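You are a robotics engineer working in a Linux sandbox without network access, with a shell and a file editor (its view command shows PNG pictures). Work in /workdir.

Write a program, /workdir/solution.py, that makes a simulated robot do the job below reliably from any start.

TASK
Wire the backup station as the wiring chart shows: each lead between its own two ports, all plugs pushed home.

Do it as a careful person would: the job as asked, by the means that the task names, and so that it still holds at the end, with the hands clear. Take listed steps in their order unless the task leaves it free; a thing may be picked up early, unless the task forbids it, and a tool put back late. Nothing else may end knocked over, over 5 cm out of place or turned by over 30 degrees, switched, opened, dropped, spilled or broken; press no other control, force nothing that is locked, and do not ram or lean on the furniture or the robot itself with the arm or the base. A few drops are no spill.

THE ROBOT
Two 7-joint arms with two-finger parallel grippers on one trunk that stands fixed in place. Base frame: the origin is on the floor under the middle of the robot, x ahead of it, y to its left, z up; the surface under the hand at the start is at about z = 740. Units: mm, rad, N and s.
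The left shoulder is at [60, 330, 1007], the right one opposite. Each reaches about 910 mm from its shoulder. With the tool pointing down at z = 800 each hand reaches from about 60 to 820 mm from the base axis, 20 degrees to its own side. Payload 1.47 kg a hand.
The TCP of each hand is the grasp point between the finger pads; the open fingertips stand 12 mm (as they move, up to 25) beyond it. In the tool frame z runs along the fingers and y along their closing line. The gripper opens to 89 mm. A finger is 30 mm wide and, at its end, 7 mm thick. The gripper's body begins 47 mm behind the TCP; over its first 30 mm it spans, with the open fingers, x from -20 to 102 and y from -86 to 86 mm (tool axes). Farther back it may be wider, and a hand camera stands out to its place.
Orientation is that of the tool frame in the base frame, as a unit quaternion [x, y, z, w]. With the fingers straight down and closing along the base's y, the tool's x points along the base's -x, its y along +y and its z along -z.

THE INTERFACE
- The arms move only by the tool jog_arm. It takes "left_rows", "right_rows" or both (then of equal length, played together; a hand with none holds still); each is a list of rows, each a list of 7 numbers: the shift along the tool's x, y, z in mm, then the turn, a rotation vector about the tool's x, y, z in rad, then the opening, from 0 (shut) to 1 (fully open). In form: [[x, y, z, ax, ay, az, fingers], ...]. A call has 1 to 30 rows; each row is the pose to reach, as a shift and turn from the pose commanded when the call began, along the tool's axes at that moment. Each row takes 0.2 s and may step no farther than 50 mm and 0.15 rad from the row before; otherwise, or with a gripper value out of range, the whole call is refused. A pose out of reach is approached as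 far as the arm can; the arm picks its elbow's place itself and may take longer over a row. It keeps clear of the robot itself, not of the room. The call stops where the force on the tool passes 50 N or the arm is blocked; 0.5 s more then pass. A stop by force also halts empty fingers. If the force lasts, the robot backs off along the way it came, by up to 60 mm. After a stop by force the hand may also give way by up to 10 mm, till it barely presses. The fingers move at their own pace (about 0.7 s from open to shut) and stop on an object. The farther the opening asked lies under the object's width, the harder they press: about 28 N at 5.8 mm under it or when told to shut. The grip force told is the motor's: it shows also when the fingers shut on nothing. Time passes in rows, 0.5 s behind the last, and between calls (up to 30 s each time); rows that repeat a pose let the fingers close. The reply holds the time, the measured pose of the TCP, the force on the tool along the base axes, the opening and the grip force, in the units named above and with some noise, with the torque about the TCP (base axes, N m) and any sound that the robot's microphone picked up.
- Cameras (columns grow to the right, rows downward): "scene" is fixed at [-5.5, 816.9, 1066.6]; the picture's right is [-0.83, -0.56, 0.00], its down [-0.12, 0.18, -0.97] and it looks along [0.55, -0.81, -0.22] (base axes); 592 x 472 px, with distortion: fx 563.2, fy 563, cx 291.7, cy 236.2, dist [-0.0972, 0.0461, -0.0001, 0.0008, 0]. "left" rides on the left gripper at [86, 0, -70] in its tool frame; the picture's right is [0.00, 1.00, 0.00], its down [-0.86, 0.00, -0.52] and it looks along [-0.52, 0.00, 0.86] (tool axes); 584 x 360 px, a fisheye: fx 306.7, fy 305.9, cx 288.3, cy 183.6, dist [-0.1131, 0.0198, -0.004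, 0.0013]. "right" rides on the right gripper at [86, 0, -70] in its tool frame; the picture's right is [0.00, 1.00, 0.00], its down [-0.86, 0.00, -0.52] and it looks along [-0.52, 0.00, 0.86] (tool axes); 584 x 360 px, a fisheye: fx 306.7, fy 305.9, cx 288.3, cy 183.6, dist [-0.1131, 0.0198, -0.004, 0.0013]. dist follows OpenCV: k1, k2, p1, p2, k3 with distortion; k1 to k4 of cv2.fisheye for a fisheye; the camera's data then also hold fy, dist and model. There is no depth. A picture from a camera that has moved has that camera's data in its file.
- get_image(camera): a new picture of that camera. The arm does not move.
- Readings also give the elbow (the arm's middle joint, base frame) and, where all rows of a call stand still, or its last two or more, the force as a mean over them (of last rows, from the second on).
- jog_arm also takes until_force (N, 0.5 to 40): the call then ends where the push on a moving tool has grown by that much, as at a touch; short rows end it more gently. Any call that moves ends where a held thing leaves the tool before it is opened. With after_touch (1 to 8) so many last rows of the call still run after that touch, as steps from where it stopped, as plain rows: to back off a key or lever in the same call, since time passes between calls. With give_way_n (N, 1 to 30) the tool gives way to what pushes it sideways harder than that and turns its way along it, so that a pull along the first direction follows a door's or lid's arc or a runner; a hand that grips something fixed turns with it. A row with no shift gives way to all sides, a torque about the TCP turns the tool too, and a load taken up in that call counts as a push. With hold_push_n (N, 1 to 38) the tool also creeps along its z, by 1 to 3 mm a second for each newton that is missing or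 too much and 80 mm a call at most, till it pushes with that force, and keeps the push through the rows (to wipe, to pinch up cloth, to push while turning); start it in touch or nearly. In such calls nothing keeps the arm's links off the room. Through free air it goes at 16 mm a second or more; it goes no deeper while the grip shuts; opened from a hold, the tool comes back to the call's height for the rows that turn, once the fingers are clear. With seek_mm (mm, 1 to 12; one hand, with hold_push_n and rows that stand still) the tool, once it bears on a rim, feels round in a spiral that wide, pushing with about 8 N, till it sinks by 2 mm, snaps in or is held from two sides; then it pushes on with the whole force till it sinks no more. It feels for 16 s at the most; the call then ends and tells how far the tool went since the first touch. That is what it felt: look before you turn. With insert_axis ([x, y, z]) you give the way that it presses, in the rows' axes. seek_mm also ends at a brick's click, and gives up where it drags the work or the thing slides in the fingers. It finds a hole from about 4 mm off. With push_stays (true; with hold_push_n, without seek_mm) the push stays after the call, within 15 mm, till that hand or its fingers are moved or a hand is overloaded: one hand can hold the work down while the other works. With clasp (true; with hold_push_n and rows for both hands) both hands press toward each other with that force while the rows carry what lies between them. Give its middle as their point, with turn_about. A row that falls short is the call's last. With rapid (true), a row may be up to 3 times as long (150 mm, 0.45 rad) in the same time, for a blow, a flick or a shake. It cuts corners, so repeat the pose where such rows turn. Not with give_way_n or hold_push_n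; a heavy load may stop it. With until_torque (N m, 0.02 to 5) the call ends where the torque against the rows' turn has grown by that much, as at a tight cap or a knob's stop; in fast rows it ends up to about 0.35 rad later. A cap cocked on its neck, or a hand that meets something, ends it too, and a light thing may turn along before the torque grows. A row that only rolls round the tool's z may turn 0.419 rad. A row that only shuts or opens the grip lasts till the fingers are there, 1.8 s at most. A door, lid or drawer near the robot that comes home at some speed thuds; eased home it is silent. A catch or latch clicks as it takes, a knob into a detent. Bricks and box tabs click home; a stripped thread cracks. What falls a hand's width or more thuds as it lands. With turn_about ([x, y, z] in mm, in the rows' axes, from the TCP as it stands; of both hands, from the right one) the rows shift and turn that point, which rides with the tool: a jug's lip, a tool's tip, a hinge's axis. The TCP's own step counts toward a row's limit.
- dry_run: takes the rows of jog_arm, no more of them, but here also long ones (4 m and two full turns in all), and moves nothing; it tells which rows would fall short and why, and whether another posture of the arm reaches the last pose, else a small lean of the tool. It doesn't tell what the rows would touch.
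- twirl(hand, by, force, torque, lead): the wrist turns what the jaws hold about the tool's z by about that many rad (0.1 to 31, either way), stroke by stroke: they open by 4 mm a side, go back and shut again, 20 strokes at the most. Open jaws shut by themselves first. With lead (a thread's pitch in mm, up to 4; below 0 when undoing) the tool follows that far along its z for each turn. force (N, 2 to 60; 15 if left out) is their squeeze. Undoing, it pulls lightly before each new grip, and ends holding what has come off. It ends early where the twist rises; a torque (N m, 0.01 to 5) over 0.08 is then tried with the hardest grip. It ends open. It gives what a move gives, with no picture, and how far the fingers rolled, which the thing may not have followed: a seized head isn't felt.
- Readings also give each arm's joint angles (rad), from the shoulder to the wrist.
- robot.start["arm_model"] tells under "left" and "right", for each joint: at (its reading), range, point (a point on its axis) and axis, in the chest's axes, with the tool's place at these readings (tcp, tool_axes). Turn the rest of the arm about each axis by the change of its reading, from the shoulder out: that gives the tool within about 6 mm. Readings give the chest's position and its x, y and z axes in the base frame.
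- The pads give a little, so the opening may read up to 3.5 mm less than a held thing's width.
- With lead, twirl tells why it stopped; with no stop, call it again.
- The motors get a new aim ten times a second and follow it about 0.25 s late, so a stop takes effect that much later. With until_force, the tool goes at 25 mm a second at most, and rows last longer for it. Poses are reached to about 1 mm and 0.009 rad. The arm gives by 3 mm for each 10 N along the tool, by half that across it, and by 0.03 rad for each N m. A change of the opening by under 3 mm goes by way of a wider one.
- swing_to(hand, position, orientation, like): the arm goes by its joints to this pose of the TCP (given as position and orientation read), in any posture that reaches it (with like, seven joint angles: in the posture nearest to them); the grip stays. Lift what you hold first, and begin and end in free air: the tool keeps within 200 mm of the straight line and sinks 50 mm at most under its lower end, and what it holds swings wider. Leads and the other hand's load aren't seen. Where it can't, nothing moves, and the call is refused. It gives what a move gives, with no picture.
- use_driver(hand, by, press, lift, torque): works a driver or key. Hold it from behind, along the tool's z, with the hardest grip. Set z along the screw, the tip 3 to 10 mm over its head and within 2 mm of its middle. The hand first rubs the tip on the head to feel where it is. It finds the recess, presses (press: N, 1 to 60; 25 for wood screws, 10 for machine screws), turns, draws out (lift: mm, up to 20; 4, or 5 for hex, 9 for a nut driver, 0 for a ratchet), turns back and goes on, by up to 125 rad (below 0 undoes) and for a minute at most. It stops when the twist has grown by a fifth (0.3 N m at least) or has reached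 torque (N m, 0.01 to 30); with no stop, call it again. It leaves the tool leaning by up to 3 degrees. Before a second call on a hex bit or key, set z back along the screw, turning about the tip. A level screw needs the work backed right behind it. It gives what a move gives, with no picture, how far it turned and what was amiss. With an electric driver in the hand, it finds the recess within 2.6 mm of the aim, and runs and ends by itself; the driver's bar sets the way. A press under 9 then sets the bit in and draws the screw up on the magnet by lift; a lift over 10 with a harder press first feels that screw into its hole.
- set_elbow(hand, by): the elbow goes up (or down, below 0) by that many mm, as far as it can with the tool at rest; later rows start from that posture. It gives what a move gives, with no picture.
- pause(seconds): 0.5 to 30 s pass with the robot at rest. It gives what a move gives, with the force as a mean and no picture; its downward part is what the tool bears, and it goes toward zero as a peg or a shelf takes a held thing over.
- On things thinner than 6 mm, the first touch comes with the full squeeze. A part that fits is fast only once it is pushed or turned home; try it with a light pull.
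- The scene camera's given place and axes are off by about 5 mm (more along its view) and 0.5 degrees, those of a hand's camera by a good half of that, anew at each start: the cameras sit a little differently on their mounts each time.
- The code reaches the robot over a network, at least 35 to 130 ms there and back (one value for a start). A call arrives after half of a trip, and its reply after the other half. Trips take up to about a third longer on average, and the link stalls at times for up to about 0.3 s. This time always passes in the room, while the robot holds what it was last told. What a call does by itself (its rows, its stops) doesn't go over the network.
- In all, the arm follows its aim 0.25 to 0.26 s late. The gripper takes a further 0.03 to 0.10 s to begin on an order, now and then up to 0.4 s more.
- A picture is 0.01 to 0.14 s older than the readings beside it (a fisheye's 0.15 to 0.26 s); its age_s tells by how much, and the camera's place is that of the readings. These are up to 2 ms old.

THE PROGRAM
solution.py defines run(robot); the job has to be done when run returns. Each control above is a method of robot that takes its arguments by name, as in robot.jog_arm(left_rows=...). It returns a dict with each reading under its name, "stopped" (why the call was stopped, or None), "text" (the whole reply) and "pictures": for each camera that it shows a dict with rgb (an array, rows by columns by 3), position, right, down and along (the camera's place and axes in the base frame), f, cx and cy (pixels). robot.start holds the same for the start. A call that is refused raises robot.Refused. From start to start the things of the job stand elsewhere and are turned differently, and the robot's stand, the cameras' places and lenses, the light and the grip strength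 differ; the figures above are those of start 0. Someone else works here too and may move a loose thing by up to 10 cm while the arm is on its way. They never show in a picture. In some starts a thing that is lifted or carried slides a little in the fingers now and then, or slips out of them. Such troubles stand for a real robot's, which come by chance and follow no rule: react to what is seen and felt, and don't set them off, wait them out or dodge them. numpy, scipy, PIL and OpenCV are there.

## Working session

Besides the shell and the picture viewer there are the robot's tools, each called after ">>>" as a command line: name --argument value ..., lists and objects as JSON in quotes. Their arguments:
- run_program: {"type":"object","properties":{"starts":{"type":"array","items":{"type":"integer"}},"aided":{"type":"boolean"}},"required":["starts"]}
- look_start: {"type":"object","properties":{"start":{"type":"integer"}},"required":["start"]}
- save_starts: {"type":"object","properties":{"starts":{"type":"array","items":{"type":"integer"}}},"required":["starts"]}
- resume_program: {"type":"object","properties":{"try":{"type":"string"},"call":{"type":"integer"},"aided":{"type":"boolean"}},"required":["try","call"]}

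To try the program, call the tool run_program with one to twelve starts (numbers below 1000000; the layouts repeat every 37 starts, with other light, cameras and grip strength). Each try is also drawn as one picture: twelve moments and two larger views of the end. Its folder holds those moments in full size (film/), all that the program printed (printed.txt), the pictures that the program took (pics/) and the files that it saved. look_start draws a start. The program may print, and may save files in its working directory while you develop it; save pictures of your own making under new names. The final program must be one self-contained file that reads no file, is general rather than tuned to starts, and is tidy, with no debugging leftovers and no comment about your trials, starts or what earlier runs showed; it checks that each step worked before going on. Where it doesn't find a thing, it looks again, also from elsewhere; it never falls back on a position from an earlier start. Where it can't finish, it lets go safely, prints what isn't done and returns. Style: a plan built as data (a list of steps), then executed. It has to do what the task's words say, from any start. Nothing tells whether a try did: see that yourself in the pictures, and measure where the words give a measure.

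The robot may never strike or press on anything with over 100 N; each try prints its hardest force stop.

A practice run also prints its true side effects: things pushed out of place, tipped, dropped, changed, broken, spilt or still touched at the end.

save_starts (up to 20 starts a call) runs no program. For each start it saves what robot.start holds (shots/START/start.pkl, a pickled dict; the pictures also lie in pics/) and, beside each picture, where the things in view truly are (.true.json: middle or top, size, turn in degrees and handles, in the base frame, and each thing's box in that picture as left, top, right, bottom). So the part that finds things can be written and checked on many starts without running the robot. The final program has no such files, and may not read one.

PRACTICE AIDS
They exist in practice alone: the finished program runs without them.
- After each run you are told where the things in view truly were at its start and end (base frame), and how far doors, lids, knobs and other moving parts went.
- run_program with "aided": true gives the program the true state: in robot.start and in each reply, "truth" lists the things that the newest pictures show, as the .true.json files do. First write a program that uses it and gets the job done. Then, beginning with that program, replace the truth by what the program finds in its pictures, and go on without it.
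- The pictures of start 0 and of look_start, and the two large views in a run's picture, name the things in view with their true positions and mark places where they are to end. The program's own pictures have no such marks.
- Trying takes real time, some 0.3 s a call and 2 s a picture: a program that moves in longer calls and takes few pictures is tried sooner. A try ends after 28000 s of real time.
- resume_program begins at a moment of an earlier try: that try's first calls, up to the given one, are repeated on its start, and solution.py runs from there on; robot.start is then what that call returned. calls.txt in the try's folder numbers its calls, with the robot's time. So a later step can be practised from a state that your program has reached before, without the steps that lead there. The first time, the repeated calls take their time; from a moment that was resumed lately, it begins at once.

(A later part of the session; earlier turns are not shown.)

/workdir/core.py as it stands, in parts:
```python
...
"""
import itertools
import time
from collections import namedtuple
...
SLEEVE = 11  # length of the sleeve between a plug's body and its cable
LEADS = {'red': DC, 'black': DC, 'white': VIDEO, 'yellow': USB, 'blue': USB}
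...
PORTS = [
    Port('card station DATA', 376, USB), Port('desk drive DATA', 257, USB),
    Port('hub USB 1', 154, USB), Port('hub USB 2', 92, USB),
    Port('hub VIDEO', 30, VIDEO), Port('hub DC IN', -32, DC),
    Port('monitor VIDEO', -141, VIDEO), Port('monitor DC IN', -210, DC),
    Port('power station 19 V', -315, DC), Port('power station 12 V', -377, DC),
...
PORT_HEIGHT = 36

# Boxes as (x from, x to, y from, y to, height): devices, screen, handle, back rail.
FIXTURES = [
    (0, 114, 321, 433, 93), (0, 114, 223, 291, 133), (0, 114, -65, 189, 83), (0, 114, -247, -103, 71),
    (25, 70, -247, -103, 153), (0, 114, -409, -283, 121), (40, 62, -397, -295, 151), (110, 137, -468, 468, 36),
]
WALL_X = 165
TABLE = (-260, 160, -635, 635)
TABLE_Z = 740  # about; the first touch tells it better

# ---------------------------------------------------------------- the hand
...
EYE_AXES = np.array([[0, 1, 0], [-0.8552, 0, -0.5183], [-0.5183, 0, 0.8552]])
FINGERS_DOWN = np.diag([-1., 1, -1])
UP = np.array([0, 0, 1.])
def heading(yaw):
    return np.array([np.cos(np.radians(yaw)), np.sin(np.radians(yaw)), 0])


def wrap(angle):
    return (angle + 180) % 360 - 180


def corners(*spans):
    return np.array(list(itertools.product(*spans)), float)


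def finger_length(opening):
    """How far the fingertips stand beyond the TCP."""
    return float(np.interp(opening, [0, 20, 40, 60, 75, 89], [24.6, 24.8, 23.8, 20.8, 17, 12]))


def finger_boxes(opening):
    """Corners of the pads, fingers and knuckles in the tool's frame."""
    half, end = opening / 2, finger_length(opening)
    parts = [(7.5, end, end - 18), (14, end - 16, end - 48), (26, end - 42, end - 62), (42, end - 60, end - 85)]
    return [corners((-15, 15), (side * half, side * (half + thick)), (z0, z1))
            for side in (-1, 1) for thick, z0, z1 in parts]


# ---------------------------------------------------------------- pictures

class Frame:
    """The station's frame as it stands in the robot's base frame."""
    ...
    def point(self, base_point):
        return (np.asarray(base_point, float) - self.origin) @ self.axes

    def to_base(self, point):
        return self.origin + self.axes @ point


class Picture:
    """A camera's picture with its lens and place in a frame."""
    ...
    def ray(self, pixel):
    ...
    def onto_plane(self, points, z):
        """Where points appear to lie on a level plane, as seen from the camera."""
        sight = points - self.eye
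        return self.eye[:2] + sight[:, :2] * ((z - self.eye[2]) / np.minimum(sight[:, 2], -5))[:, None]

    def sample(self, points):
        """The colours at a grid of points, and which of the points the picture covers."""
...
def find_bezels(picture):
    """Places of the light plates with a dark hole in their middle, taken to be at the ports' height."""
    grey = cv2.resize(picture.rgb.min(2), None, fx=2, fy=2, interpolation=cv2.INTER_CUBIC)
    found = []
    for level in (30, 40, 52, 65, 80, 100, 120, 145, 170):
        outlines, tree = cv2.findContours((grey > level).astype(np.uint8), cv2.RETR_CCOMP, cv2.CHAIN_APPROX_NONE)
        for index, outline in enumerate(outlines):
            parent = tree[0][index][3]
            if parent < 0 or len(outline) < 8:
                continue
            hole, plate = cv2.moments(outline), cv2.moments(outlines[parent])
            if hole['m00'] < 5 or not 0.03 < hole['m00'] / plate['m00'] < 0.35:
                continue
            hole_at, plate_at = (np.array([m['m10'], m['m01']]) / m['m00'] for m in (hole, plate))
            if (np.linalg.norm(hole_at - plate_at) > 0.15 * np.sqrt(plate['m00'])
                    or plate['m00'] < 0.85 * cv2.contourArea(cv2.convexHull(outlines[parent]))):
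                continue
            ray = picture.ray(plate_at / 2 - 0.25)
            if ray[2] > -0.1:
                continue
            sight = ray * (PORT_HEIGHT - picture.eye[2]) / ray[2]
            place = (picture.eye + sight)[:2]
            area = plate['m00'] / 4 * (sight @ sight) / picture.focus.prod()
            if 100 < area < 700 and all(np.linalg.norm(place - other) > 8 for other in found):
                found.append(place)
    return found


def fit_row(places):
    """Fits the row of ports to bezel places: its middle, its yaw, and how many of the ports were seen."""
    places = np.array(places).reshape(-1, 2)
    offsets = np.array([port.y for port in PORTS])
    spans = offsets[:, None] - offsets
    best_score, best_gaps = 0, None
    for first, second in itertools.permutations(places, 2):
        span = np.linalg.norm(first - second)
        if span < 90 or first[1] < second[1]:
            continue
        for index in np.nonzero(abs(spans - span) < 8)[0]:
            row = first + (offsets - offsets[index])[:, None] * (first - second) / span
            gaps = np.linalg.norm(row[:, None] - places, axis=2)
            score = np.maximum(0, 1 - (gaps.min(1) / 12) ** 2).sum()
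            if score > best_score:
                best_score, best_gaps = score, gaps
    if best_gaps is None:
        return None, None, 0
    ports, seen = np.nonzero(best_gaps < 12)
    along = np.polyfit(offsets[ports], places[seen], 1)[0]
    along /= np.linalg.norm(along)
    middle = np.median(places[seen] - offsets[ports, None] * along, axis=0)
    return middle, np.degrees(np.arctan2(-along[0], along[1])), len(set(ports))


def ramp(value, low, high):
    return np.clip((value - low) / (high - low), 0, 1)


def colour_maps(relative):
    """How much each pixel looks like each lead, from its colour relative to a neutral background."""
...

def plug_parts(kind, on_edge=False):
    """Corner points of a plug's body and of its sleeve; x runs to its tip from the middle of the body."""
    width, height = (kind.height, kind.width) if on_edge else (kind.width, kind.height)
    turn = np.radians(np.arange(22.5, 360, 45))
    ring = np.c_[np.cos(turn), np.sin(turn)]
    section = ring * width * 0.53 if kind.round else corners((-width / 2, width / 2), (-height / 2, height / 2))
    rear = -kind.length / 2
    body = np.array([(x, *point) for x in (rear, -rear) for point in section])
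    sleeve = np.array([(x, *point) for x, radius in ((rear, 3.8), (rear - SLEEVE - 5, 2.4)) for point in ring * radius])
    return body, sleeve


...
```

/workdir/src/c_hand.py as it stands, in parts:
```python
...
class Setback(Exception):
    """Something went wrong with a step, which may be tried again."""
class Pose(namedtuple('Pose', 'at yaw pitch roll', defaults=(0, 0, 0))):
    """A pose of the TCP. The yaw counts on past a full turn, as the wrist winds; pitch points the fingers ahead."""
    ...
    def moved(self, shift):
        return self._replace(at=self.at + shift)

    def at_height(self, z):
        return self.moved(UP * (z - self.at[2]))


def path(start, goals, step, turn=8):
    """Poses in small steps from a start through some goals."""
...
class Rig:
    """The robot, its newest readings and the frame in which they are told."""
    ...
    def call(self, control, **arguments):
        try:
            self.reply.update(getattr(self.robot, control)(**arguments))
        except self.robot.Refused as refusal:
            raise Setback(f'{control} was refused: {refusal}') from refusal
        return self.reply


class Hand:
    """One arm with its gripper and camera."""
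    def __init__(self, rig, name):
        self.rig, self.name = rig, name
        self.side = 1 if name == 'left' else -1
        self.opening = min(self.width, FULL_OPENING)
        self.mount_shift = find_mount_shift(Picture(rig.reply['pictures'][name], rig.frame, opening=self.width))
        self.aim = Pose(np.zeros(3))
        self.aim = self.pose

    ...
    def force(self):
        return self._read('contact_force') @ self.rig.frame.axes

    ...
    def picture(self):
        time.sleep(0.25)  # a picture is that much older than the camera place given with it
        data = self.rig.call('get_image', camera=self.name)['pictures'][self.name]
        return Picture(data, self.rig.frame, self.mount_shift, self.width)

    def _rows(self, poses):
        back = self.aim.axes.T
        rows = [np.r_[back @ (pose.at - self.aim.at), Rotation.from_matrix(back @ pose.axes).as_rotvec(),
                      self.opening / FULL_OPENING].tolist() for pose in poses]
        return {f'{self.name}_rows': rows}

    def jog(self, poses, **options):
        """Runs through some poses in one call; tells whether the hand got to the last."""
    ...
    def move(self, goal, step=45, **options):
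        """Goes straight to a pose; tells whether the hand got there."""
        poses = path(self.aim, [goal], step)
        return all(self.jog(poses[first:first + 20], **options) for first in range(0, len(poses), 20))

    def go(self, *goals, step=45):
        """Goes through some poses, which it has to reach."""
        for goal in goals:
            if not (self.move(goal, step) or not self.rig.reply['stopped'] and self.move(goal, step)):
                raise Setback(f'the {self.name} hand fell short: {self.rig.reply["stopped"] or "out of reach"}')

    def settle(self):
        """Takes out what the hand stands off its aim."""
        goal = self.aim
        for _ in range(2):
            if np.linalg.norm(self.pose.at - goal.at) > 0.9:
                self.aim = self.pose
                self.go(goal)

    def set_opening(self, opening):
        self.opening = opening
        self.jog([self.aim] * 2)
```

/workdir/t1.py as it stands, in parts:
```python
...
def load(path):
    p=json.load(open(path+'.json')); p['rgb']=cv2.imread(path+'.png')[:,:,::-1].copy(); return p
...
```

View /workdir/v/a.png

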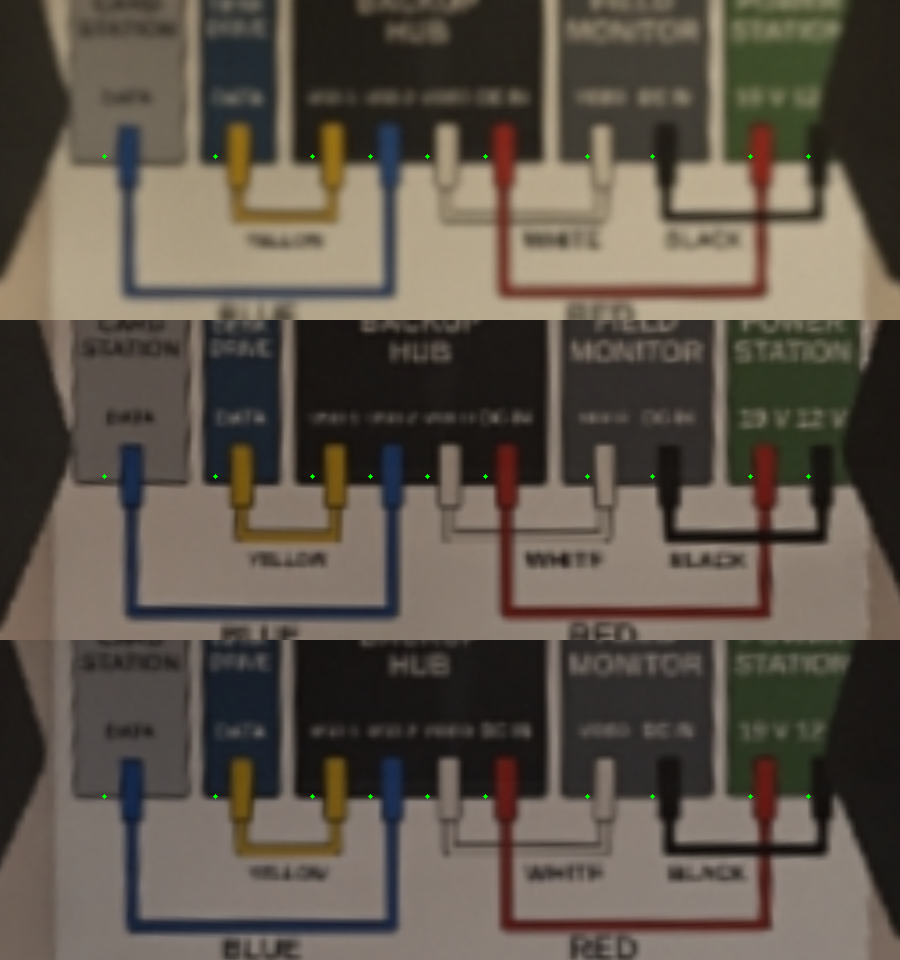

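```bash
cd /workdir; python - <<'E'
s=open('src/a_model.py').read()
s=s.replace("import itertools\n","import functools\nimport itertools\n")
s=s.replace('''# Boxes as (x from, x to, y from, y to, height): devices, screen, handle, back rail.
FIXTURES = [
    (0, 114, 321, 433, 93), (0, 114, 223, 291, 133), (0, 114, -65, 189, 83), (0, 114, -247, -103, 71),
    (25, 70, -247, -103, 153), (0, 114, -409, -283, 121), (40, 62, -397, -295, 151), (110, 137, -468, 468, 36),
]
WALL_X = 165
TABLE = (-260, 160, -635, 635)
TABLE_Z = 740  # about; the first touch tells it better
''','''# Boxes as spans in x, y and z: the devices, the monitor's screen, a handle and the back rail.
FIXTURES = [
    ((0, 114), (321, 433), (0, 93)), ((0, 114), (223, 291), (0, 133)), ((0, 114), (-65, 189), (0, 83)),
    ((0, 114), (-247, -103), (0, 71)), ((0, 114), (-409, -283), (0, 121)), ((25, 70), (-247, -103), (0, 153)),
    ((40, 62), (-397, -295), (0, 151)), ((110, 137), (-468, 468), (0, 36)),
]
WALL = ((165, 900), (-2000, 2000), (0, 2000))
TABLE = np.array([(-260, 160), (-635, 635)])
TABLE_Z = 740  # about; a touch tells it better
''')
s=s.replace('''FINGERS_DOWN =''','''SHOULDER = np.array([60., 330, 0])  # the left one, from the chest
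# Boxes in the tool's frame: the gripper's body in two parts, its drive, the camera and the wrist.
HAND_BOXES = [
    ((-22, 22), (-55, 55), (-77, -47)), ((-35, 35), (-62, 62), (-130, -77)), ((-60, -35), (-35, 35), (-130, -85)),
    ((35, 107), (-25, 25), (-110, -62)), ((-50, 50), (-50, 50), (-200, -130)),
]
FINGERS_DOWN =''')
a=s.index("def finger_boxes")
s=s[:a]+'''def finger_boxes(opening):
    """The pads, fingers and knuckles as boxes in the tool's frame."""
    half, end = opening / 2, finger_length(opening)
    parts = [(7.5, end - 18, end), (14, end - 48, end - 16), (26, end - 62, end - 42), (42, end - 85, end - 60)]
    return [((-15, 15), (side * half, side * (half + thick)), (z0, z1)) for side in (-1, 1) for thick, z0, z1 in parts]
'''
open('src/a_model.py','w').write(s)

s=open('src/b_vision.py').read()
a=s.index("def plug_parts")
s=s[:a]+'''def read_chart(picture):
    """The colour of the lead that the chart draws at each port, or None if it can't be made out."""
    z, y = np.mgrid[195:265, -170:255]
    rgb, _ = picture.sample(np.dstack([np.full_like(y, WALL[0][0]), y, z]))
    maps = colour_maps(rgb / np.maximum(np.median(rgb[:30], axis=(0, 1)), 8))
    maps['white'] = 1 - np.max([value for colour, value in maps.items() if colour != 'white'], axis=0)
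    maps = {colour: cv2.blur(value, (5, 7)) for colour, value in maps.items()}
    readings = []
    for mark_z, shift in itertools.product(range(229, 258, 2), range(-20, 21)):
        cells = [(mark_z - z[0, 0], int(0.458 * port.y + 42.5 + shift - y[0, 0])) for port in PORTS]
        readings.append([max((maps[colour][cell], colour) for colour, kind in LEADS.items() if kind == port.kind)
                         for port, cell in zip(PORTS, cells)])
    clearness, colours = zip(*max(readings, key=lambda marks: sum(value for value, _ in marks)))
    if min(clearness) > 0.5 and all(colours.count(colour) == 2 for colour in LEADS):
        return dict(zip(PORTS, colours))
    return None


def plug_parts(kind):
    """Corner points of a plug's body, sleeve and tip; x runs to its tip from the middle of the body."""
    turn = np.radians(np.arange(22.5, 360, 45))
    ring = np.c_[np.cos(turn), np.sin(turn)]
    outline = ring * 0.53 if kind.round else corners((-0.5, 0.5), (-0.5, 0.5))
    end = kind.length / 2
    sections = [[(x, outline * (kind.width, kind.height)) for x in (-end, end)],
                [(-end, ring * 3.8), (-end - SLEEVE - 5, ring * 2.4)],
                [(x, outline * (kind.tip_width, kind.tip_height)) for x in (end, end + kind.tip)]]
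    return [np.array([(x, *point) for x, section in part for point in section]) for part in sections]


class Plug(namedtuple('Plug', 'colour at yaw score', defaults=(0, 0))):
    """A plug: the middle of its body, and the way its tip points."""

    @property
    def kind(self):
        return LEADS[self.colour]

    @property
    def parts(self):
        axes = np.array([heading(self.yaw), heading(self.yaw + 90), UP])
        return [self.at + points @ axes for points in plug_parts(self.kind)]

    def distance(self, other):
        return np.linalg.norm((self.at - other.at)[:2])


def disc(radius):
    return cv2.getStructuringElement(cv2.MORPH_ELLIPSE, (2 * radius + 1,) * 2)


class TopView:
    """The table as seen from above in 1 mm cells, made from one hand picture; rows run along x, columns along y."""

    PLANE = 6

    def __init__(self, picture, fixed_boxes):
        self.picture = picture
        reach = 1.4 * picture.eye[2]
        self.corner, far = (np.clip(picture.eye[:2] + way * reach, *TABLE.T).astype(int) for way in (-1, 1))
        x, y = np.mgrid[self.corner[0]:far[0], self.corner[1]:far[1]]
        self.rgb, covered = picture.sample(np.dstack([x, y, np.full_like(x, self.PLANE)]))
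        hidden = np.zeros(x.shape, np.uint8)
        for box in fixed_boxes:
            self.draw(hidden, corners(*box))
        for box in finger_boxes(picture.opening):
            self.draw(hidden, picture.tcp + corners(*box) @ picture.tool_axes.T)
        near = np.hypot(x - picture.eye[0], y - picture.eye[1]) < reach
        self.valid = covered & near & (cv2.dilate(hidden, disc(3)) == 0)
        maps = colour_maps(self.rgb / self._table_colour())
        self.maps = {colour: (value * self.valid).astype(np.float32) for colour, value in maps.items()}
        self.clutter = np.max(list(self.maps.values()), axis=0)

    def draw(self, image, points, corner=None):
        """Fills the outline that a convex solid has in this view."""
        cells = self.picture.onto_plane(points, self.PLANE) - (self.corner if corner is None else corner)
        cv2.fillConvexPoly(image, cv2.convexHull(np.round(cells[:, ::-1] * 8).astype(np.int32)), 1, shift=3)

    def _table_colour(self):
        """The colour of the bare table at each place, with its light and shade."""
        small, valid = self.rgb[::4, ::4], self.valid[::4, ::4]
        if not valid.any():
            return np.ones(3)
        usual = np.maximum(np.median(small[valid], axis=0), 8)
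        relative = small / usual
        bare = (valid & (relative.min(-1) > 0.75 * relative.max(-1))).astype(np.float32)[..., None]
        filler = (cv2.GaussianBlur(small * bare, (0, 0), 4) + 1e-3 * usual) / (
            cv2.GaussianBlur(bare, (0, 0), 4)[..., None] + 1e-3)
        smooth = cv2.medianBlur(np.where(bare > 0, small, filler).astype(np.uint8), 13)
        smooth = cv2.GaussianBlur(smooth.astype(np.float32), (0, 0), 0.7)
        rows, columns = np.indices(self.valid.shape, np.float32) / 4
        return np.maximum(cv2.remap(smooth, columns, rows, cv2.INTER_LINEAR, borderMode=cv2.BORDER_REPLICATE), 8)

    def patch(self, image, at, reach):
        """A square cut-out round a place, zero beyond the view, and the place of its first cell."""
        first = np.round(at[:2] - self.corner) - reach
        cut = cv2.warpAffine(image, np.array([[1, 0, -first[1]], [0, 1, -first[0]]]), (2 * reach + 1,) * 2)
        return cut, self.corner + first

    def shows(self, at):
        return self.patch(self.valid.astype(np.float32), at, 20)[0].mean() > 0.7

    def _match(self, evidence, plug, slack):
        """The best place within some slack for a plug of a given yaw, by its outline."""
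        cut, corner = self.patch(evidence, plug.at, 42 + slack)
        body, sleeve = np.zeros((2, 85, 85), np.uint8)
        for image, points in zip((body, sleeve), plug.parts):
            self.draw(image, points, corner + slack)
        inside = body | sleeve
        rim = cv2.dilate(body, disc(5)) & ~inside & 1
        core = cv2.erode(body, disc(3))
        template = (inside - 0.6 * core + 0.5 * (sleeve > body) - rim).astype(np.float32)
        scores = cv2.matchTemplate(cut, template, cv2.TM_CCORR) / abs(template).sum()
        best = np.unravel_index(scores.argmax(), scores.shape)
        return plug._replace(at=plug.at + np.append(np.subtract(best, slack), 0), score=float(scores[best]))

    def evidence(self, colour):
        own = self.maps[colour]
        others = np.max([value for name, value in self.maps.items() if name != colour], axis=0)
        return (own - (1 - own) * (1 - 0.8 * others) * self.valid).astype(np.float32)

    def plugs(self, colour):
        """The loose plugs of one colour, the clearest first."""
        evidence = self.evidence(colour)
        mass = cv2.GaussianBlur(self.maps[colour], (0, 0), 4.5)
        peaks = np.argwhere((mass == cv2.dilate(mass, disc(8))) & (mass > 0.5))
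        seeds = [Plug(colour, np.append(self.corner + cell, LEADS[colour].height / 2), 0, mass[tuple(cell)])
                 for cell in peaks]
        found = []
        for plug in clearest(seeds, 9)[:6]:
            for span, stride, slack in ((180, 15, 12), (12, 4, 4), (3, 1, 2)):
                plug = max((self._match(evidence, plug._replace(yaw=wrap(plug.yaw + turn)), slack)
                            for turn in np.arange(-span, span + 1, stride)), key=lambda p: p.score)
            found.append(plug)
        return [plug for plug in clearest(found, 12) if plug.score > 0.35]


def clearest(plugs, apart):
    """Plugs by falling score, without those that lie close to a clearer one."""
    kept = []
    for plug in sorted(plugs, key=lambda p: -p.score):
        if all(plug.distance(other) > apart for other in kept):
            kept.append(plug)
    return kept
'''
a=s.index("def fit_row");b=s.index("def ramp")
s=s[:a]+'''def fit_row(bezels):
    """Fits the row of ports to bezels: its middle, its yaw, and how many of the ports were seen."""
    places, weights = np.reshape(bezels, (-1, 3))[:, :2], np.reshape(bezels, (-1, 3))[:, 2]
    offsets = np.array([port.y for port in PORTS])
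    spans = offsets[:, None] - offsets
    best_score, best_gaps = 0, None
    for first, second in itertools.permutations(places, 2):
        span = np.linalg.norm(first - second)
        if span < 90 or first[1] < second[1]:
            continue
        for index in np.nonzero(abs(spans - span) < 8)[0]:
            row = first + (offsets - offsets[index])[:, None] * (first - second) / span
            gaps = np.linalg.norm(row[:, None] - places, axis=2)
            score = np.maximum(0, 1 - (gaps.min(1) / 12) ** 2).sum()
            if score > best_score:
                best_score, best_gaps = score, gaps
    if best_gaps is None:
        return None, None, 0
    ports, seen = np.nonzero(best_gaps < 12)
    along = np.polyfit(offsets[ports], places[seen], 1, w=np.sqrt(weights[seen]))[0]
    along /= np.linalg.norm(along)
    middle = np.average(places[seen] - offsets[ports, None] * along, axis=0, weights=weights[seen])
    return middle, np.degrees(np.arctan2(-along[0], along[1])), len(set(ports))


'''+s[b:]
s=s.replace('''    """Places of the light plates with a dark hole in their middle, taken to be at the ports' height."""''','''    """The light plates with a dark hole in their middle, taken to be at the ports' height: x, y and a weight."""''')
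s=s.replace('''all(np.linalg.norm(place - other) > 8 for other in found):
                found.append(place)''','''all(np.linalg.norm(place - other[:2]) > 8 for other in found):
                found.append(np.append(place, (100 * ray[2] / np.linalg.norm(sight)) ** 4))''')
open('src/b_vision.py','w').write(s)

s=open('src/c_hand.py').read()
s=s.replace('''        self.opening = min(self.width''','''        self.shoulder = rig.reply['chest position'] + SHOULDER * (1, self.side, 1)
        self.opening = min(self.width''')
s=s.replace('''    def _rows(self, poses):''','''    def strain(self, pose):
        """How near a pose is to the limits of the arm's length and of its wrist: 0 well within, infinite beyond."""
        fingers, outward = pose.axes[:, 2], pose.at - self.rig.frame.point(self.shoulder)
        flange = outward - 247 * fingers
        stretch = np.hypot(flange @ fingers, np.linalg.norm(np.cross(flange, fingers)) - 76)
        twist = self.side * (pose.yaw - np.degrees(np.arctan2(outward[1], outward[0])))
        margins = np.array([(645 - stretch) / 35, (twist + 38) / 18, (393 - twist) / 18])
        return 30 * np.maximum(0, 1 - margins).sum() if margins.min() > 0 else np.inf

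    def effort(self, pose):
        return self.strain(pose) + abs(pose.yaw - self.aim.yaw) / 40

    def windings(self, pose):
        """The pose in each winding of the wrist that may reach it."""
        poses = [pose._replace(yaw=wrap(pose.yaw) + turns * 360) for turns in (-1, 0, 1)]
        return [pose for pose in poses if self.strain(pose) < np.inf]

    def can_follow(self, goals):
        rows = self._rows(path(self.aim, goals, 400, 60))
        return 'short' not in self.rig.call('dry_run', **rows)['text']

    def _rows(self, poses):''')
open('src/c_hand.py','w').write(s)
E
cat > src/d_plan.py <<'E'


# ---------------------------------------------------------------- planning ways and grips

TRAVEL_HEIGHTS = (95, 135, 175, 215)
FLOOR = 1.5  # what is left between the fingertips and the table at a grip
# Turns of the hand against the plug, each with its cost and its best pitch. Only 0 can go on to a port.
TURNS = {0: (0, 8), 180: (12, 8), 90: (10, 20), -90: (10, 20), 35: (40, 14), -35: (40, 14), 60: (45, 20), -60: (45, 20)}
PITCHES = (2, 8, 14, 20, 27)

Grip = namedtuple('Grip', 'hand pose turn opening home')


@functools.lru_cache
def hand_points(opening):
    """Points all through the hand, in the tool's frame."""
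    return np.vstack([corners(*[np.linspace(a, b, int(abs(b - a) / 11) + 2) for a, b in box])
                      for box in finger_boxes(opening) + HAND_BOXES])


def clearance(pose, opening, boxes):
    """The least room between the hand and some boxes; below 0 where it runs into them."""
    points = pose.at + hand_points(round(opening)) @ pose.axes.T
    spans = np.array(boxes + [WALL], float)[:, None]
    return np.maximum(spans[..., 0] - points, points - spans[..., 1]).max(2).min()


def route(start, goal, opening, boxes):
    """A way up, across and down, as low as the boxes allow."""
    for height in TRAVEL_HEIGHTS:
        above = [pose.at_height(max(height, pose.at[2])) for pose in (start, goal)]
        if all(clearance(pose, opening, boxes) > 18 for pose in above[:1] + path(above[0], above[1:], 25, 20)):
            break
    rise = above[:1] if above[0].at[2] > start.at[2] + 1 else []
    return rise + above[1:] + ([goal] if above[1].at[2] > goal.at[2] else [])


def seated(colour, port):
    """A plug as it stands when pushed home."""
    return Plug(colour, np.array([-port.kind.length / 2, port.y, PORT_HEIGHT]))


def seated_box(port):
    half = port.kind.width / 2
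    return (-port.kind.length - SLEEVE, 0), (port.y - half, port.y + half), (PORT_HEIGHT - 7, PORT_HEIGHT + 7)


def span_across(plug, turn):
    """The plug's extent along the closing line of a hand that is turned against it."""
    return abs(heading(turn)) @ (plug.kind.width, plug.kind.length, 0)


def grip_pose(plug, turn, pitch):
    """The pose in which the fingertips stand beside a plug, with its front part ahead of them."""
    pose = Pose(np.zeros(3), plug.yaw + turn, pitch)
    tips = corners((-15, 15), (0,), (finger_length(20),)) @ pose.axes.T
    middle = plug.at - (6 if plug.kind.round else 8) * heading(pose.yaw)
    return pose._replace(at=np.append((middle - tips.mean(0))[:2], FLOOR - tips[:, 2].min()))


def pose_to_bring(plug, grip, target, roll=0):
    """The pose that brings a plug, taken in a grip pose, to where a target plug stands."""
    in_hand = grip.axes.T @ (plug.at - grip.at) * (1, 0, 1)
    pose = Pose(target.at, grip.yaw + wrap(target.yaw - plug.yaw), grip.pitch, roll)
    return pose.moved(-pose.axes @ in_hand)


def grips(hands, plug, port, boxes, turns=TURNS):
    """All ways to take a plug, each with a cost; one with a home pose can go straight on to the port."""
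    found = []
    for turn, pitch in itertools.product(turns, PITCHES):
        pose, opening = grip_pose(plug, turn, pitch), span_across(plug, turn) + 10
        room = min(clearance(pose.moved(UP * lift), opening, boxes) for lift in (0, 30, 60))
        if room < 2:
            continue
        cost = TURNS[turn][0] + abs(pitch - TURNS[turn][1]) + 4 * max(0, 9 - room)
        rolls = () if turn or not port else (0, 15, -15, 30, -30) if plug.kind.round else (0,)
        homes = [pose_to_bring(plug, pose, seated(plug.colour, port), roll) for roll in rolls]
        homes = [(home, clearance(home, opening, FIXTURES)) for home in homes]
        for hand in hands:
            for start in hand.windings(pose):
                grip, effort = Grip(hand, start, turn, opening, None), cost + hand.effort(start)
                found.append((effort + 70, grip))
                found += [(effort + hand.strain(end) + abs(end.roll) + 4 * max(0, 5 - room), grip._replace(home=end))
                          for home, room in homes if room > 1
                          for end in hand.windings(home) if abs(end.yaw - start.yaw) < 200]
    return found


def landing(view, plug, grip):
    """An opening, and a shift along the hand's heading, at which the fingers come down on the least clutter."""
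    own = np.zeros(view.valid.shape, np.uint8)
    for points in plug.parts:
        view.draw(own, points)
    clutter = view.clutter * (1 - cv2.dilate(own, disc(2)))
    middle = (grip.pose.at + grip.pose.axes[:, 2] * finger_length(20))[:2] - view.corner
    ahead, aside = heading(grip.pose.yaw)[:2], heading(grip.pose.yaw + 90)[:2]
    options = []
    for wider, shift in itertools.product((0, -3, 6, 14), (0,) if grip.turn else range(-70, 71, 10)):
        half = (grip.opening + wider) / 2
        across = np.arange(half - 0.5, half + 8.5)
        cells = middle + corners(np.arange(-16, 17) + shift, np.r_[across, -across]) @ [ahead, aside]
        covered = map_coordinates(clutter, cells.T, order=1).sum()
        options.append((covered + abs(wider) * 0.6 + (25 + abs(shift) / 5) * (shift != 0), 2 * half, shift))
    return sorted(options)
E
cat > src/e_job.py <<'E'


# ---------------------------------------------------------------- the job

SURVEY = [(-185, 330), (-185, -90)]  # where a hand stands to see the whole table
SEARCH = [(-185, -370), (-185, 120), (-70, 530), (-70, -510)]


class Job:
    """What is known of the station, and the steps that wire it."""

    def __init__(self, robot):
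        self.rig = Rig(robot)
        self.hands = [Hand(self.rig, name) for name in ('left', 'right')]
        self.parked = set()
        self.bezels = []
        self.chart = None
        self.filled = set()
        self.sightings = {colour: [] for colour in LEADS}
        self.clutter = np.ones(np.ptp(TABLE, axis=1), np.float32)
        self.load = None  # the hand that holds a plug, the plug as it lay, and the pose that it was taken in

    # -------- getting about

    @property
    def boxes(self):
        return FIXTURES + [seated_box(port) for port in self.filled]

    def set_frame(self, frame):
        turn = frame.yaw - self.rig.frame.yaw
        self.rig.frame = frame
        for hand in self.hands:
            hand.aim = hand.aim._replace(yaw=hand.aim.yaw - turn)
            hand.aim = hand.pose

    def travel(self, hand, goal, step=45):
        self.make_room(hand)
        self.parked.discard(hand)
        hand.go(*route(hand.aim, goal, hand.opening, self.boxes), step=step)

    def park(self, hand):
        if hand not in self.parked:
            frame = self.rig.frame
            rest = Pose(frame.point([300, hand.side * 500, frame.origin[2] + 260]),
                        hand.side * np.clip(hand.side * (hand.aim.yaw + frame.yaw), 35, 380) - frame.yaw)
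            hand.go(*route(hand.aim, rest, hand.opening, self.boxes))
            self.parked.add(hand)

    def make_room(self, hand):
        """Gets the other hand out of this one's way."""
        self.park(next(other for other in self.hands if other is not hand))

    def cheapest(self, options, way_of):
        """Of (cost, hand, choice) options, the cheapest whose way its arm can follow; None if there is none."""
        for _, hand, choice in sorted(options, key=lambda o: o[0] + 8 * (o[1] in self.parked))[:14]:
            self.make_room(hand)
            if hand.can_follow(way_of(hand, choice)):
                return hand, choice
        return None, None

    def go_to_look(self, pose):
        """Brings whichever hand suits best to a pose, and returns it."""
        options = [(hand.effort(goal) + np.linalg.norm(goal.at - hand.aim.at) / 40, hand, goal)
                   for hand in self.hands for goal in hand.windings(pose)]
        hand, goal = self.cheapest(options, lambda h, goal: route(h.aim, goal, h.opening, self.boxes))
        if not hand:
            raise Setback('no hand reaches the place to look from')
        self.travel(hand, goal)
        return hand

    # -------- looking

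    def note_bezels(self, picture):
        self.bezels += [(*self.rig.frame.to_base([x, y, 0])[:2], weight) for x, y, weight in find_bezels(picture)]

    def fit_frame(self):
        middle, yaw, count = fit_row(self.bezels)
        if count >= 6:
            self.set_frame(Frame((*middle, self.rig.frame.origin[2]), yaw))
        return count >= 6

    def find_station(self):
        shifts = {hand.name: hand.mount_shift for hand in self.hands}
        for name, data in self.rig.robot.start['pictures'].items():
            self.note_bezels(Picture(data, self.rig.frame, shifts.get(name, (0, 0, 0))))
        for hand, (aside, turn) in itertools.product(self.hands, ((200, 25), (350, 50))):
            if self.fit_frame():
                return
            hand.go(Pose(np.array([330, hand.side * aside, 300]), hand.side * turn, 15))
            self.note_bezels(hand.picture())
        if not self.fit_frame():
            raise Setback('the row of ports is not to be seen')

    def read_chart(self):
        for x, y, pitch in ((-140, 45, 58), (-260, 45, 40), (-160, 110, 55), (-160, -20, 55)):
            hand = self.go_to_look(Pose(np.array([x, y, 290]), 0, pitch))
            self.chart = read_chart(hand.picture())
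            if self.chart:
                return
        raise Setback('the chart can not be read')

    def loose_count(self, colour):
        return 2 - sum(self.chart[port] == colour for port in self.filled)

    def look(self, hand):
        """Takes a picture of the table, and notes the loose plugs and the clutter in it."""
        view = TopView(hand.picture(), self.boxes)
        rows, columns = np.nonzero(view.valid)
        self.clutter[tuple((np.c_[rows, columns] + view.corner - TABLE[:, 0]).T)] = view.clutter[rows, columns]
        for colour in filter(self.loose_count, LEADS):
            unseen = [plug for plug in self.sightings[colour] if not view.shows(plug.at)]
            self.sightings[colour] = clearest(unseen + view.plugs(colour), 20)
        return view

    def survey(self):
        for x, y in SURVEY:
            self.note_bezels(self.look(self.go_to_look(Pose(np.array([x, y, 225])))).picture)
        self.fit_frame()

    def loose_plugs(self, colour):
        return self.sightings[colour][:self.loose_count(colour)]

    def search(self, colour):
        """Looks over the table until a loose plug of that colour shows."""
        lead_y = np.mean([port.y for port in PORTS if self.chart[port] == colour])
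        for x, y in sorted(SURVEY, key=lambda spot: abs(spot[1] - lead_y - 100)) + SEARCH:
            if self.loose_plugs(colour):
                return
            try:
                self.look(self.go_to_look(Pose(np.array([x, y, 225]))))
            except Setback:
                continue
        if not self.loose_plugs(colour):
            raise Setback(f'no loose {colour} plug is to be seen')

    def free_spots(self, near):
        """Places on the table in front of the row, the barest and nearest first."""
        crowding = cv2.filter2D(self.clutter, -1, disc(36).astype(np.float32))
        spots = corners(range(-205, -109, 16), range(-480, 541, 20), (0,))
        costs = [crowding[tuple((spot[:2] - TABLE[:, 0]).astype(int))] + 1.2 * np.linalg.norm((spot - near)[:2])
                 for spot in spots]
        return spots[np.argsort(costs)]

    def feel_table(self):
        """Finds the table's height by a light touch on a bare spot."""
        hand = next(hand for hand in self.hands if hand not in self.parked)
        spot = self.free_spots(hand.aim.at)[0]
        hand = self.go_to_look(Pose(spot + UP * 95))
        hand.opening = 30
        hand.go(hand.aim.at_height(40))
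        if hand.move(hand.aim.at_height(8), step=1.5, until_force=4):
            raise Setback('the table was not felt')
        error = hand.pose.at[2] - finger_length(hand.opening)
        hand.go(hand.aim.at_height(95))
        self.set_frame(Frame(self.rig.frame.origin + UP * error, self.rig.frame.yaw))

    # -------- handling plugs

    def choose_grip(self, plug, port):
        def way_of(hand, grip):
            way = route(hand.aim, grip.pose, grip.opening, self.boxes)
            return way + ([grip.pose.at_height(95), grip.home.moved([-45, 0, 35]), grip.home] if grip.home else [])

        options = [(cost, grip.hand, grip) for cost, grip in grips(self.hands, plug, port, self.boxes)]
        _, grip = self.cheapest(options, way_of)
        if not grip:
            raise Setback(f'no grip reaches the {plug.colour} plug')
        return grip

    def look_closely(self, plug, grip):
        """Looks from just above a grip; returns the view and the plug as it lies now."""
        hand, pose = grip.hand, grip.pose.at_height(125)._replace(pitch=max(grip.pose.pitch - 8, 0))
        while clearance(pose, grip.opening, self.boxes) < 12:
            pose = pose.moved(UP * 15)
        hand.opening = grip.opening
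        self.travel(hand, pose)
        view = self.look(hand)
        near = [other for other in self.sightings[plug.colour] if view.shows(other.at) and other.distance(plug) < 130]
        if not near:
            self.sightings[plug.colour] = []
            raise Setback(f'the {plug.colour} plug is not where it was seen')
        return view, min(near, key=lambda other: other.distance(plug) - 100 * other.score)

    def lower(self, hand, goal):
        """Comes down gently on a pose; returns how far above it the hand was stopped."""
        hand.settle()
        if not hand.move(goal.moved(hand.aim.at * (1, 1, 0) - goal.at * (1, 1, 0)), step=2, until_force=4):
            hand.go(hand.aim.moved(UP * 0.8))
        return hand.pose.at[2] - goal.at[2]

    def rake(self, grip, shift):
        """Comes down off the grip, and combs along both sides of the plug to push away what lies there."""
        hand, ahead = grip.hand, heading(grip.pose.yaw)
        start = grip.pose.moved(shift * ahead)
        self.travel(hand, start.moved(UP * 17))
        self.lower(hand, start)
        end = grip.pose.moved(-np.sign(shift) * 22 * ahead).at_height(hand.aim.at[2])
        hand.move(end, step=5, until_force=12)
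        hand.go(hand.aim.moved(np.sign(shift) * 6 * ahead), hand.aim.moved(np.sign(shift) * 6 * ahead + UP * 30))

    def pick(self, plug, grip):
        hand = grip.hand
        self.travel(hand, grip.pose.moved(UP * 17))
        if self.lower(hand, grip.pose) > 5.5:
            raise Setback(f'a finger came down on something beside the {plug.colour} plug')
        hand.set_opening(0)
        self.load = hand, plug, hand.pose
        slack = 2.5 if grip.turn % 90 == 0 else 15
        if abs(hand.width - span_across(plug, grip.turn)) > slack:
            width = hand.width
            self.let_go()
            raise Setback(f'the grip on the {plug.colour} plug reads {width:.1f} mm')
        self.sightings[plug.colour] = [other for other in self.sightings[plug.colour] if other.distance(plug) > 10]

    def carry(self, goal):
        hand = self.load[0]
        width = hand.width
        self.travel(hand, goal, step=25)
        if abs(hand.width - width) > 2.5:
            raise Setback('the plug has slipped')

    def let_go(self):
        hand, self.load = self.load[0], None
        hand.set_opening(max(hand.width + 11, 22))
        hand.go(hand.aim.moved(UP * 35))

    def put_down(self, port=None):
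        """Lays the held plug on a bare spot from which it can go to a port; returns it as it lies there."""
        hand, plug, taken = self.load
        near = plug.at if port is None else np.array([plug.at[0], (3 * plug.at[1] + port.y) / 4, 0])
        options = []
        for rank, spot in enumerate(self.free_spots(near)[:60]):
            for yaw in (plug.yaw, 0):
                laid = plug._replace(at=spot + UP * plug.kind.height / 2, yaw=yaw)
                poses = [pose for pose in hand.windings(pose_to_bring(plug, taken, laid))
                         if abs(pose.yaw - hand.aim.yaw) < 200]
                onward = [cost for cost, grip in grips(self.hands, laid, port, self.boxes, [0])
                          if grip.home or not port] if poses else []
                options += [(min(onward) + hand.effort(pose) + 2 * rank, hand, (laid, pose))
                            for pose in poses if onward]
            if sum(cost < 40 for cost, _, _ in options) >= 4:
                break
        _, choice = self.cheapest(options, lambda h, choice: route(h.aim, choice[1], h.opening, self.boxes))
        if not choice:
            raise Setback(f'there is no place to lay the {plug.colour} plug')
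        laid, pose = choice
        self.carry(pose.moved(UP * 12))
        self.lower(hand, pose)
        self.let_go()
        self.sightings[plug.colour].insert(0, laid)
        return laid

    def take(self, plug, port):
        """Picks a plug up, after clearing what lies against it; returns the grip."""
        for rakes_left in (2, 1, 0):
            view, plug = self.look_closely(plug, self.choose_grip(plug, port))
            grip = self.choose_grip(plug, port)
            ahead = heading(grip.pose.yaw)
            _, opening, shift = next(
                option for option in landing(view, plug, grip) if (rakes_left or not option[2]) and (
                    option[1:] == (grip.opening, 0) or all(
                        clearance(grip.pose.moved(along * ahead), option[1], self.boxes) > 3
                        for along in (option[2], -np.sign(option[2]) * 22))))
            grip.hand.opening = opening
            if not shift:
                break
            self.rake(grip, shift)
        self.pick(plug, grip)
        return grip

    def insert(self, port, grip):
        hand, plug, taken = self.load
        home = pose_to_bring(plug, taken, seated(plug.colour, port), grip.home.roll)._replace(yaw=grip.home.yaw)
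        home = home.moved(seated(plug.colour, port).at - home.at - home.axes @ (
            taken.axes.T @ (plug.at - taken.at) * (1, 0, 1)))
        self.carry(home.moved([-42, 0, 0]))
        bezels = [y - port.y for x, y, _ in find_bezels(hand.picture()) if abs(x) < 12 and abs(y - port.y) < 6]
        home = home.moved([0, np.mean(bezels or 0), 0])
        for seek in (4, 8):
            hand.go(home.moved([-plug.kind.tip - 9, 0, 0]))
            hand.settle()
            hand.jog([hand.aim] * 5, hold_push_n=20, seek_mm=seek, insert_axis=hand.aim.axes[0].tolist())
            snapped = 'snap' in self.rig.reply['text']
            hand.aim = hand.pose
            if snapped and abs(hand.aim.at[0] - home.at[0]) < 7:
                self.filled.add(port)
                self.let_go()
                return
            hand.go(hand.aim.moved([-14, 0, 0]), step=5)
        hand.go(hand.aim.moved([-25, 0, 0]))
        raise Setback(f'the {plug.colour} plug did not go into {port.name}')

    def clear_port(self, port, spared):
        """Moves loose plugs away that would be out of reach under a plug in that port."""
        for colour in LEADS:
            for plug in self.loose_plugs(colour):
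                if np.hypot(plug.at[0] / 100, (plug.at[1] - port.y) / 60) < 1 and plug is not spared:
                    self.take(plug, None)
                    self.put_down()

    def connect(self, colour, port):
        """Brings a loose plug of that colour to a port; of two, the one nearer to the devices."""
        def next_plug():
            self.search(colour)
            return max(self.loose_plugs(colour), key=lambda plug: plug.at[0])

        self.clear_port(port, next_plug())
        plug = next_plug()
        for _ in range(3):
            grip = self.take(plug, port)
            if grip.home:
                self.insert(port, grip)
                self.travel(grip.hand, Pose(np.array([-105, port.y, 170]), grip.home.yaw, 0, grip.home.roll))
                self.look(grip.hand)
                return
            plug = self.put_down(port)
        raise Setback(f'no grip takes the {colour} plug to {port.name}')

    def recover(self):
        """Lays down what is held, and lifts the hands off the table."""
        if self.load and self.load[0].width > 6:
            try:
                self.put_down()
            except Setback as setback:
                print(f'while laying a plug down: {setback}')
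                self.load[0].move(self.load[0].aim.at_height(self.load[2].at[2]), step=4, until_force=4)
        if self.load:
            self.let_go()
        for hand in self.hands:
            if hand.aim.at[2] < 95:
                hand.move(hand.aim.at_height(95))

    def withdraw(self):
        for hand in self.hands:
            self.park(hand)


# ---------------------------------------------------------------- the plan

PREPARATION = [('find_station',), ('read_chart',), ('survey',), ('feel_table',)]


def wiring_steps(chart, filled):
    """One step for each empty port: lead by lead, and the right-hand port first."""
    return [('connect', colour, port) for colour in LEADS for port in reversed(PORTS)
            if chart[port] == colour and port not in filled]


def execute(job, step, tries=3):
    """Runs one step, again if it goes wrong; tells whether it was done."""
    for _ in range(tries):
        try:
            getattr(job, step[0])(*step[1:])
            return True
        except Setback as setback:
            print(f'{step[0]}: {setback}')
            try:
                job.recover()
            except Setback as second:
                print(f'recover: {second}')
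            if step[0] == 'connect' and step[2] in job.filled:
                return True
    return False


def run(robot):
    job = Job(robot)
    if not all(execute(job, step) for step in PREPARATION):
        print('Not done: nothing is wired.')
        return
    for _ in range(2):
        for step in wiring_steps(job.chart, job.filled):
            execute(job, step)
    execute(job, ('withdraw',))
    for _, colour, port in wiring_steps(job.chart, job.filled):
        print(f'Not done: the {colour} lead is not in {port.name}.')
    print(f'{len(job.filled)} of {len(PORTS)} plugs are home.')
E
cat > dev.py <<'E'


# ================================================================ development logging (not part of the final program)
import pickle as _pk, inspect as _ins, sys as _sys, traceback as _tb
_LOG = open('log.txt', 'w'); _PICS = []; _JOB = [None]
def _log(*a):
    print(*a, file=_LOG); _LOG.flush()
def _things(r):
    T = r.get('truth')
    return (T['things'] if isinstance(T, dict) else T) or []
def _f(v):
    if isinstance(v, Plug): return f'{v.colour}@{v.at[:2].round(1)}/{v.yaw:.0f}/s{v.score:.2f}'
    if isinstance(v, Port): return v.name
    if isinstance(v, Hand): return v.name
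    if isinstance(v, Pose): return f'{v.at.round(1)}y{v.yaw:.0f}p{v.pitch:.0f}r{v.roll:.0f}'
    if isinstance(v, Grip): return f'Grip({v.hand.name} {_f(v.pose)} turn{v.turn} home={_f(v.home)})'
    if isinstance(v, TopView): return 'view'
    if isinstance(v, tuple): return '(' + ','.join(_f(x) for x in v) + ')'
    if isinstance(v, float): return f'{v:.1f}'
    return str(v)[:80]
_N = [0]
_call0 = Rig.call
def _call(self, control, **k):
    r = _call0(self, control, **k); _N[0] += 1
    if control == 'dry_run':
        if 'short' in r['text']: _log(f'      #{_N[0]} dry', r['text'][:170])
    elif control != 'get_image':
        h = 'left' if 'left_rows' in k else 'right'; H = [x for x in _JOB[0].hands if x.name == h][0]
        extra = [l[:170] for l in r['text'].split('\n') if not l.startswith(('left_', 'right_', 'chest', 'clock')) and 'joints allow' not in l]
        _log(f"      #{_N[0]} t{r['clock']} {h[0]} {_f(H.pose)} F{H.force.round(0)} w{H.width} ez{r[h+'_elbow'][2]:.0f} q7 {r[h+'_joint angles'][6]}", {a: b for a, b in k.items() if 'rows' not in a and a != 'insert_axis'} or '', *extra)
    return r
Rig.call = _call
_pic0 = Hand.picture
def _picture(self):
    p = _pic0(self); J = _JOB[0]
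    p.things = _things(self.rig.reply); p.frame = self.rig.frame
    stack = [f.function for f in _ins.stack()[1:12] if not f.function.startswith('_') and f.function != 'wrapped']
    _PICS.append(dict(n=_N[0], hand=self.name, stack=stack, things=p.things, frame=(self.rig.frame.origin, self.rig.frame.yaw), shift=self.mount_shift,
                      opening=self.width, filled=[q.name for q in J.filled], load=J.load and (tuple(J.load[1]), tuple(J.load[2])), target=_T[0] and tuple(_T[0]),
                      data={a: b for a, b in self.rig.reply['pictures'][self.name].items() if a != 'rgb'}))
    _pk.dump(_PICS, open('pics.pkl', 'wb')); _log(f'      #{_N[0]} PIC {len(_PICS)-1}', stack[:2])
    return p
Hand.picture = _picture
_T = [None]
def _trace(name):
    f = getattr(Job, name)
    def wrapped(self, *a, **k):
        _JOB[0] = self
        if name == 'look_closely': _T[0] = a[0]
        _log(name, *[_f(x) for x in a])
        try: r = f(self, *a, **k)
        except Setback as e: _log('  !!', name, e); raise
        if r is not None: _log('  ->', name, _f(r))
        if name in ('survey', 'feel_table', 'find_station'): _log('  frame', self.rig.frame.origin.round(1), round(self.rig.frame.yaw, 2), {c: [_f(p) for p in v] for c, v in self.sightings.items()} if name == 'survey' else '')
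        return r
    setattr(Job, name, wrapped)
for _n in 'find_station read_chart survey feel_table connect choose_grip look_closely rake pick put_down insert recover withdraw check'.split():
    if hasattr(Job, _n): _trace(_n)
if USE_TRUTH:
    def _plugs(self, colour):
        F = self.picture.frame; out = []; ev = self.evidence(colour)
        for t in self.picture.things:
            if t['name'] != colour + ' plug': continue
            c = F.point(t['centre'])
            if c[2] > 22 or not self.shows(c): continue
            c[2] = LEADS[colour].height / 2
            both = [Plug(colour, c + 1.7 * heading(y), wrap(y)) for y in (t['yaw'] + 90 - F.yaw, t['yaw'] - 90 - F.yaw)]
            out.append(max(both, key=lambda p: self._match(ev, p, 3).score)._replace(score=0.9))
        return out
    TopView.plugs = _plugs
E
cat > mk.sh <<'E'
#!/bin/bash
# mk.sh final | dev | truth
cd /workdir
cat src/a_model.py src/b_vision.py src/c_hand.py src/d_plan.py src/e_job.py > core.py
cp core.py solution.py
[ "$1" = dev ] && { echo "USE_TRUTH = False" >> solution.py; cat dev.py >> solution.py; }
[ "$1" = truth ] && { echo "USE_TRUTH = True" >> solution.py; cat dev.py >> solution.py; }
python -m py_compile solution.py && wc -l core.py
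E
chmod +x mk.sh; ./mk.sh truth; python -m pyflakes core.py 2>&1 | head
```

```text
1013 core.py
python3.13: No module named pyflakes
```

```bash
cd /workdir; python - <<'E'
s=open('src/e_job.py').read()
s=s.replace('''        home = home.moved(seated(plug.colour, port).at - home.at - home.axes @ (
            taken.axes.T @ (plug.at - taken.at) * (1, 0, 1)))
''','')
s=s.replace("self.load = hand, plug, hand.pose\n","self.load = hand, plug._replace(yaw=hand.pose.yaw - grip.turn), hand.pose\n")
s=s.replace("hand.move(goal.moved(hand.aim.at * (1, 1, 0) - goal.at * (1, 1, 0)), step=2, until_force=4)","hand.move(goal, step=2, until_force=4)")
s=s.replace('''        hand.go(hand.aim.at_height(40))
        if hand.move(hand.aim.at_height(8), step=1.5, until_force=4):''','''        hand.go(hand.aim.at_height(60))
        if all(hand.move(hand.aim.at_height(z), step, until_force=4) for z, step in ((32, 5), (18, 1.2), (0, 2))):''')
s=s.replace('''        if self.load and self.load[0].width > 6:
''','''        if self.load:
            self.load[0].set_opening(0)
        if self.load and self.load[0].width > 6:
''')
open('src/e_job.py','w').write(s)
s=open('src/d_plan.py').read()
s=s.replace('''    for height in TRAVEL_HEIGHTS:
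''','''    room = min(18, 2 + 0.3 * np.linalg.norm((goal.at - start.at)[:2]) + 0.2 * abs(goal.yaw - start.yaw))
    for height in TRAVEL_HEIGHTS:
''').replace("boxes) > 18 for pose","boxes) > room for pose")
open('src/d_plan.py','w').write(s)
E
./mk.sh truth; cat > t2.py <<'E'
import core as C, numpy as np, pickle, time
from geo import start
class Rb:
    Refused=Exception
    def __init__(s,i): s.start=start(i)
L=pickle.load(open('lay.pkl','rb'))
CH={'red':(8,5),'black':(9,7),'white':(6,4),'yellow':(2,1),'blue':(3,0)}
J=C.Job(Rb(0))
for i in range(37):
    J.rig.frame=C.Frame((*L[i]['o'],740),L[i]['yaw']);out=[];t=time.time()
    for h in J.hands: h.aim=C.Pose(np.zeros(3))
    for col,ports in CH.items():
        ps=sorted([C.Plug(c,np.r_[p[:2],5.5],y) for c,p,y in L[i]['plugs'] if c==col],key=lambda p:-p.at[0])
        for p,k in zip(ps,ports):
            g=sorted(C.grips(J.hands,p,C.PORTS[k],C.FIXTURES),key=lambda o:o[0])
            if not g: out.append('NONE');continue
            c,g=g[0]
            out.append(g.hand.name[0]+(f"{g.pose.pitch}{'w' if abs(g.pose.yaw)>180 else ''}{'r%d'%g.home.roll if g.home.roll else ''}" if g.home else f'[{g.turn}]')+('*' if c%70>25 else ''))
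    print(i,' '.join(out))
print(time.time()-t)
E
python t2.py
```

```text
1014 core.py
0 r8w l8 r8w l14 l8 l8 l8 l8 l8 l8
1 r8w l8 r8w r14w l[-90] l8 l8 l8 l[-90] l8
2 l[-90] l8 r8w l14 l[-90] l8 l8 l8 l8 l8
3 r8w l8 r8w l20 l27* l8 l8 l8 l8 l8
4 l[-90] l2 r8w r14w l[-90] l8 l8 l8 l8 l8
5 r8w l8 r8w l14 l14 l8 l8 l8 l[180] l2
6 r[-90] r8w r8w r14w l[-90] l8 l8 l8 l2 l8
7 r8w r8w r8w r14w l[-90] l8 l8 l8 l[-90] l8
8 r8w l8 r8w r14w l[-90] l8 l8 l8 l8 l8
9 r8w l8 r8w l14 l[-90] l2 l8 l8 l2 l8
10 l[-90] l8 r8w l14 l[-90] l8 l[-90] l8 l8 l8
11 r8w l8 r8w l14 l[-90] l8 l8 l8 l[180] l[-90]
12 l8r-15 l8 l27r-15* l14 l14 l8 l8 l8 l[-90] l8
13 r[-90] r8w r8w r14w NONE l8 l8 l8 l8 l8
14 r8w r8w r8w r14w l[-90] l8 l8 l8 l8 l8
15 l[-90] l8 r8w l14 l[-90] l8 l8 l8 l8 l8
16 l[-90] l8 l[-90] l14 l8 l8 l8 l8 l8 l8
17 l[-90] l8 r8 l14 l8 l8 l8 l8 l8 l8
18 r8w l8 r8w l14 l8 l8 l8 l8 l[-90] l8
19 r8w r8w r8w r14w l[-90] l8 l8 l8 l8 l8
20 r8w l8 r8w l14 l27* l8 l8 l8 l[-90] l8
21 r8w r8w l[-90] r14w l[-90] l8 l8 l8 l[-90] l8
22 r8w r8w r8w r14w l[-90] l8 l8 l8 l20* l8
23 l[-90] l2 r8w l20 l8 l8 l8 l8 l[180] l[-90]
24 r[-90] r8w r8w r14w l[-90] r8w l8 l8 l[180]* l[180]
25 r14w r8w r8w r14w l[-90] l8 l8 l8 l[-90] l8
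26 l[-90] l2 r8w r14w l[-90]* l8* l8 l8 l[-90] l8
27 l[-90] l2 r8 l14 l8 l8 l8 l8 l8 l8
28 r8w l8 r8w l14 l[-90] l8 l8 l8 l8 l8
29 r2w* r8w r8w r14w l[-90] l8 l8 l8 l8 l8
30 r8w l8 r8w r14w l[-90] l2 l8 l8 l[180] l8
31 r8w* r8w* r8w r14w l20 l8 l8 l8 l[180] l[-90]
32 r8w l2 r8w r14w l27 l8 l8 l8 l2 l8
33 r27w* l8 r8w l14 l[-90] l8 l8 l8 l14 l8
34 r8w l2 r8 r14 l[-90] l8 l8 l8 l2 l8
35 r8w l8 r8w l20 l[-90] l8 l8 l8 l[180] l8
36 l[-90] r8w r8w r14w r14w l14 l8 l8 l[-90] l8
5.556717395782471
```

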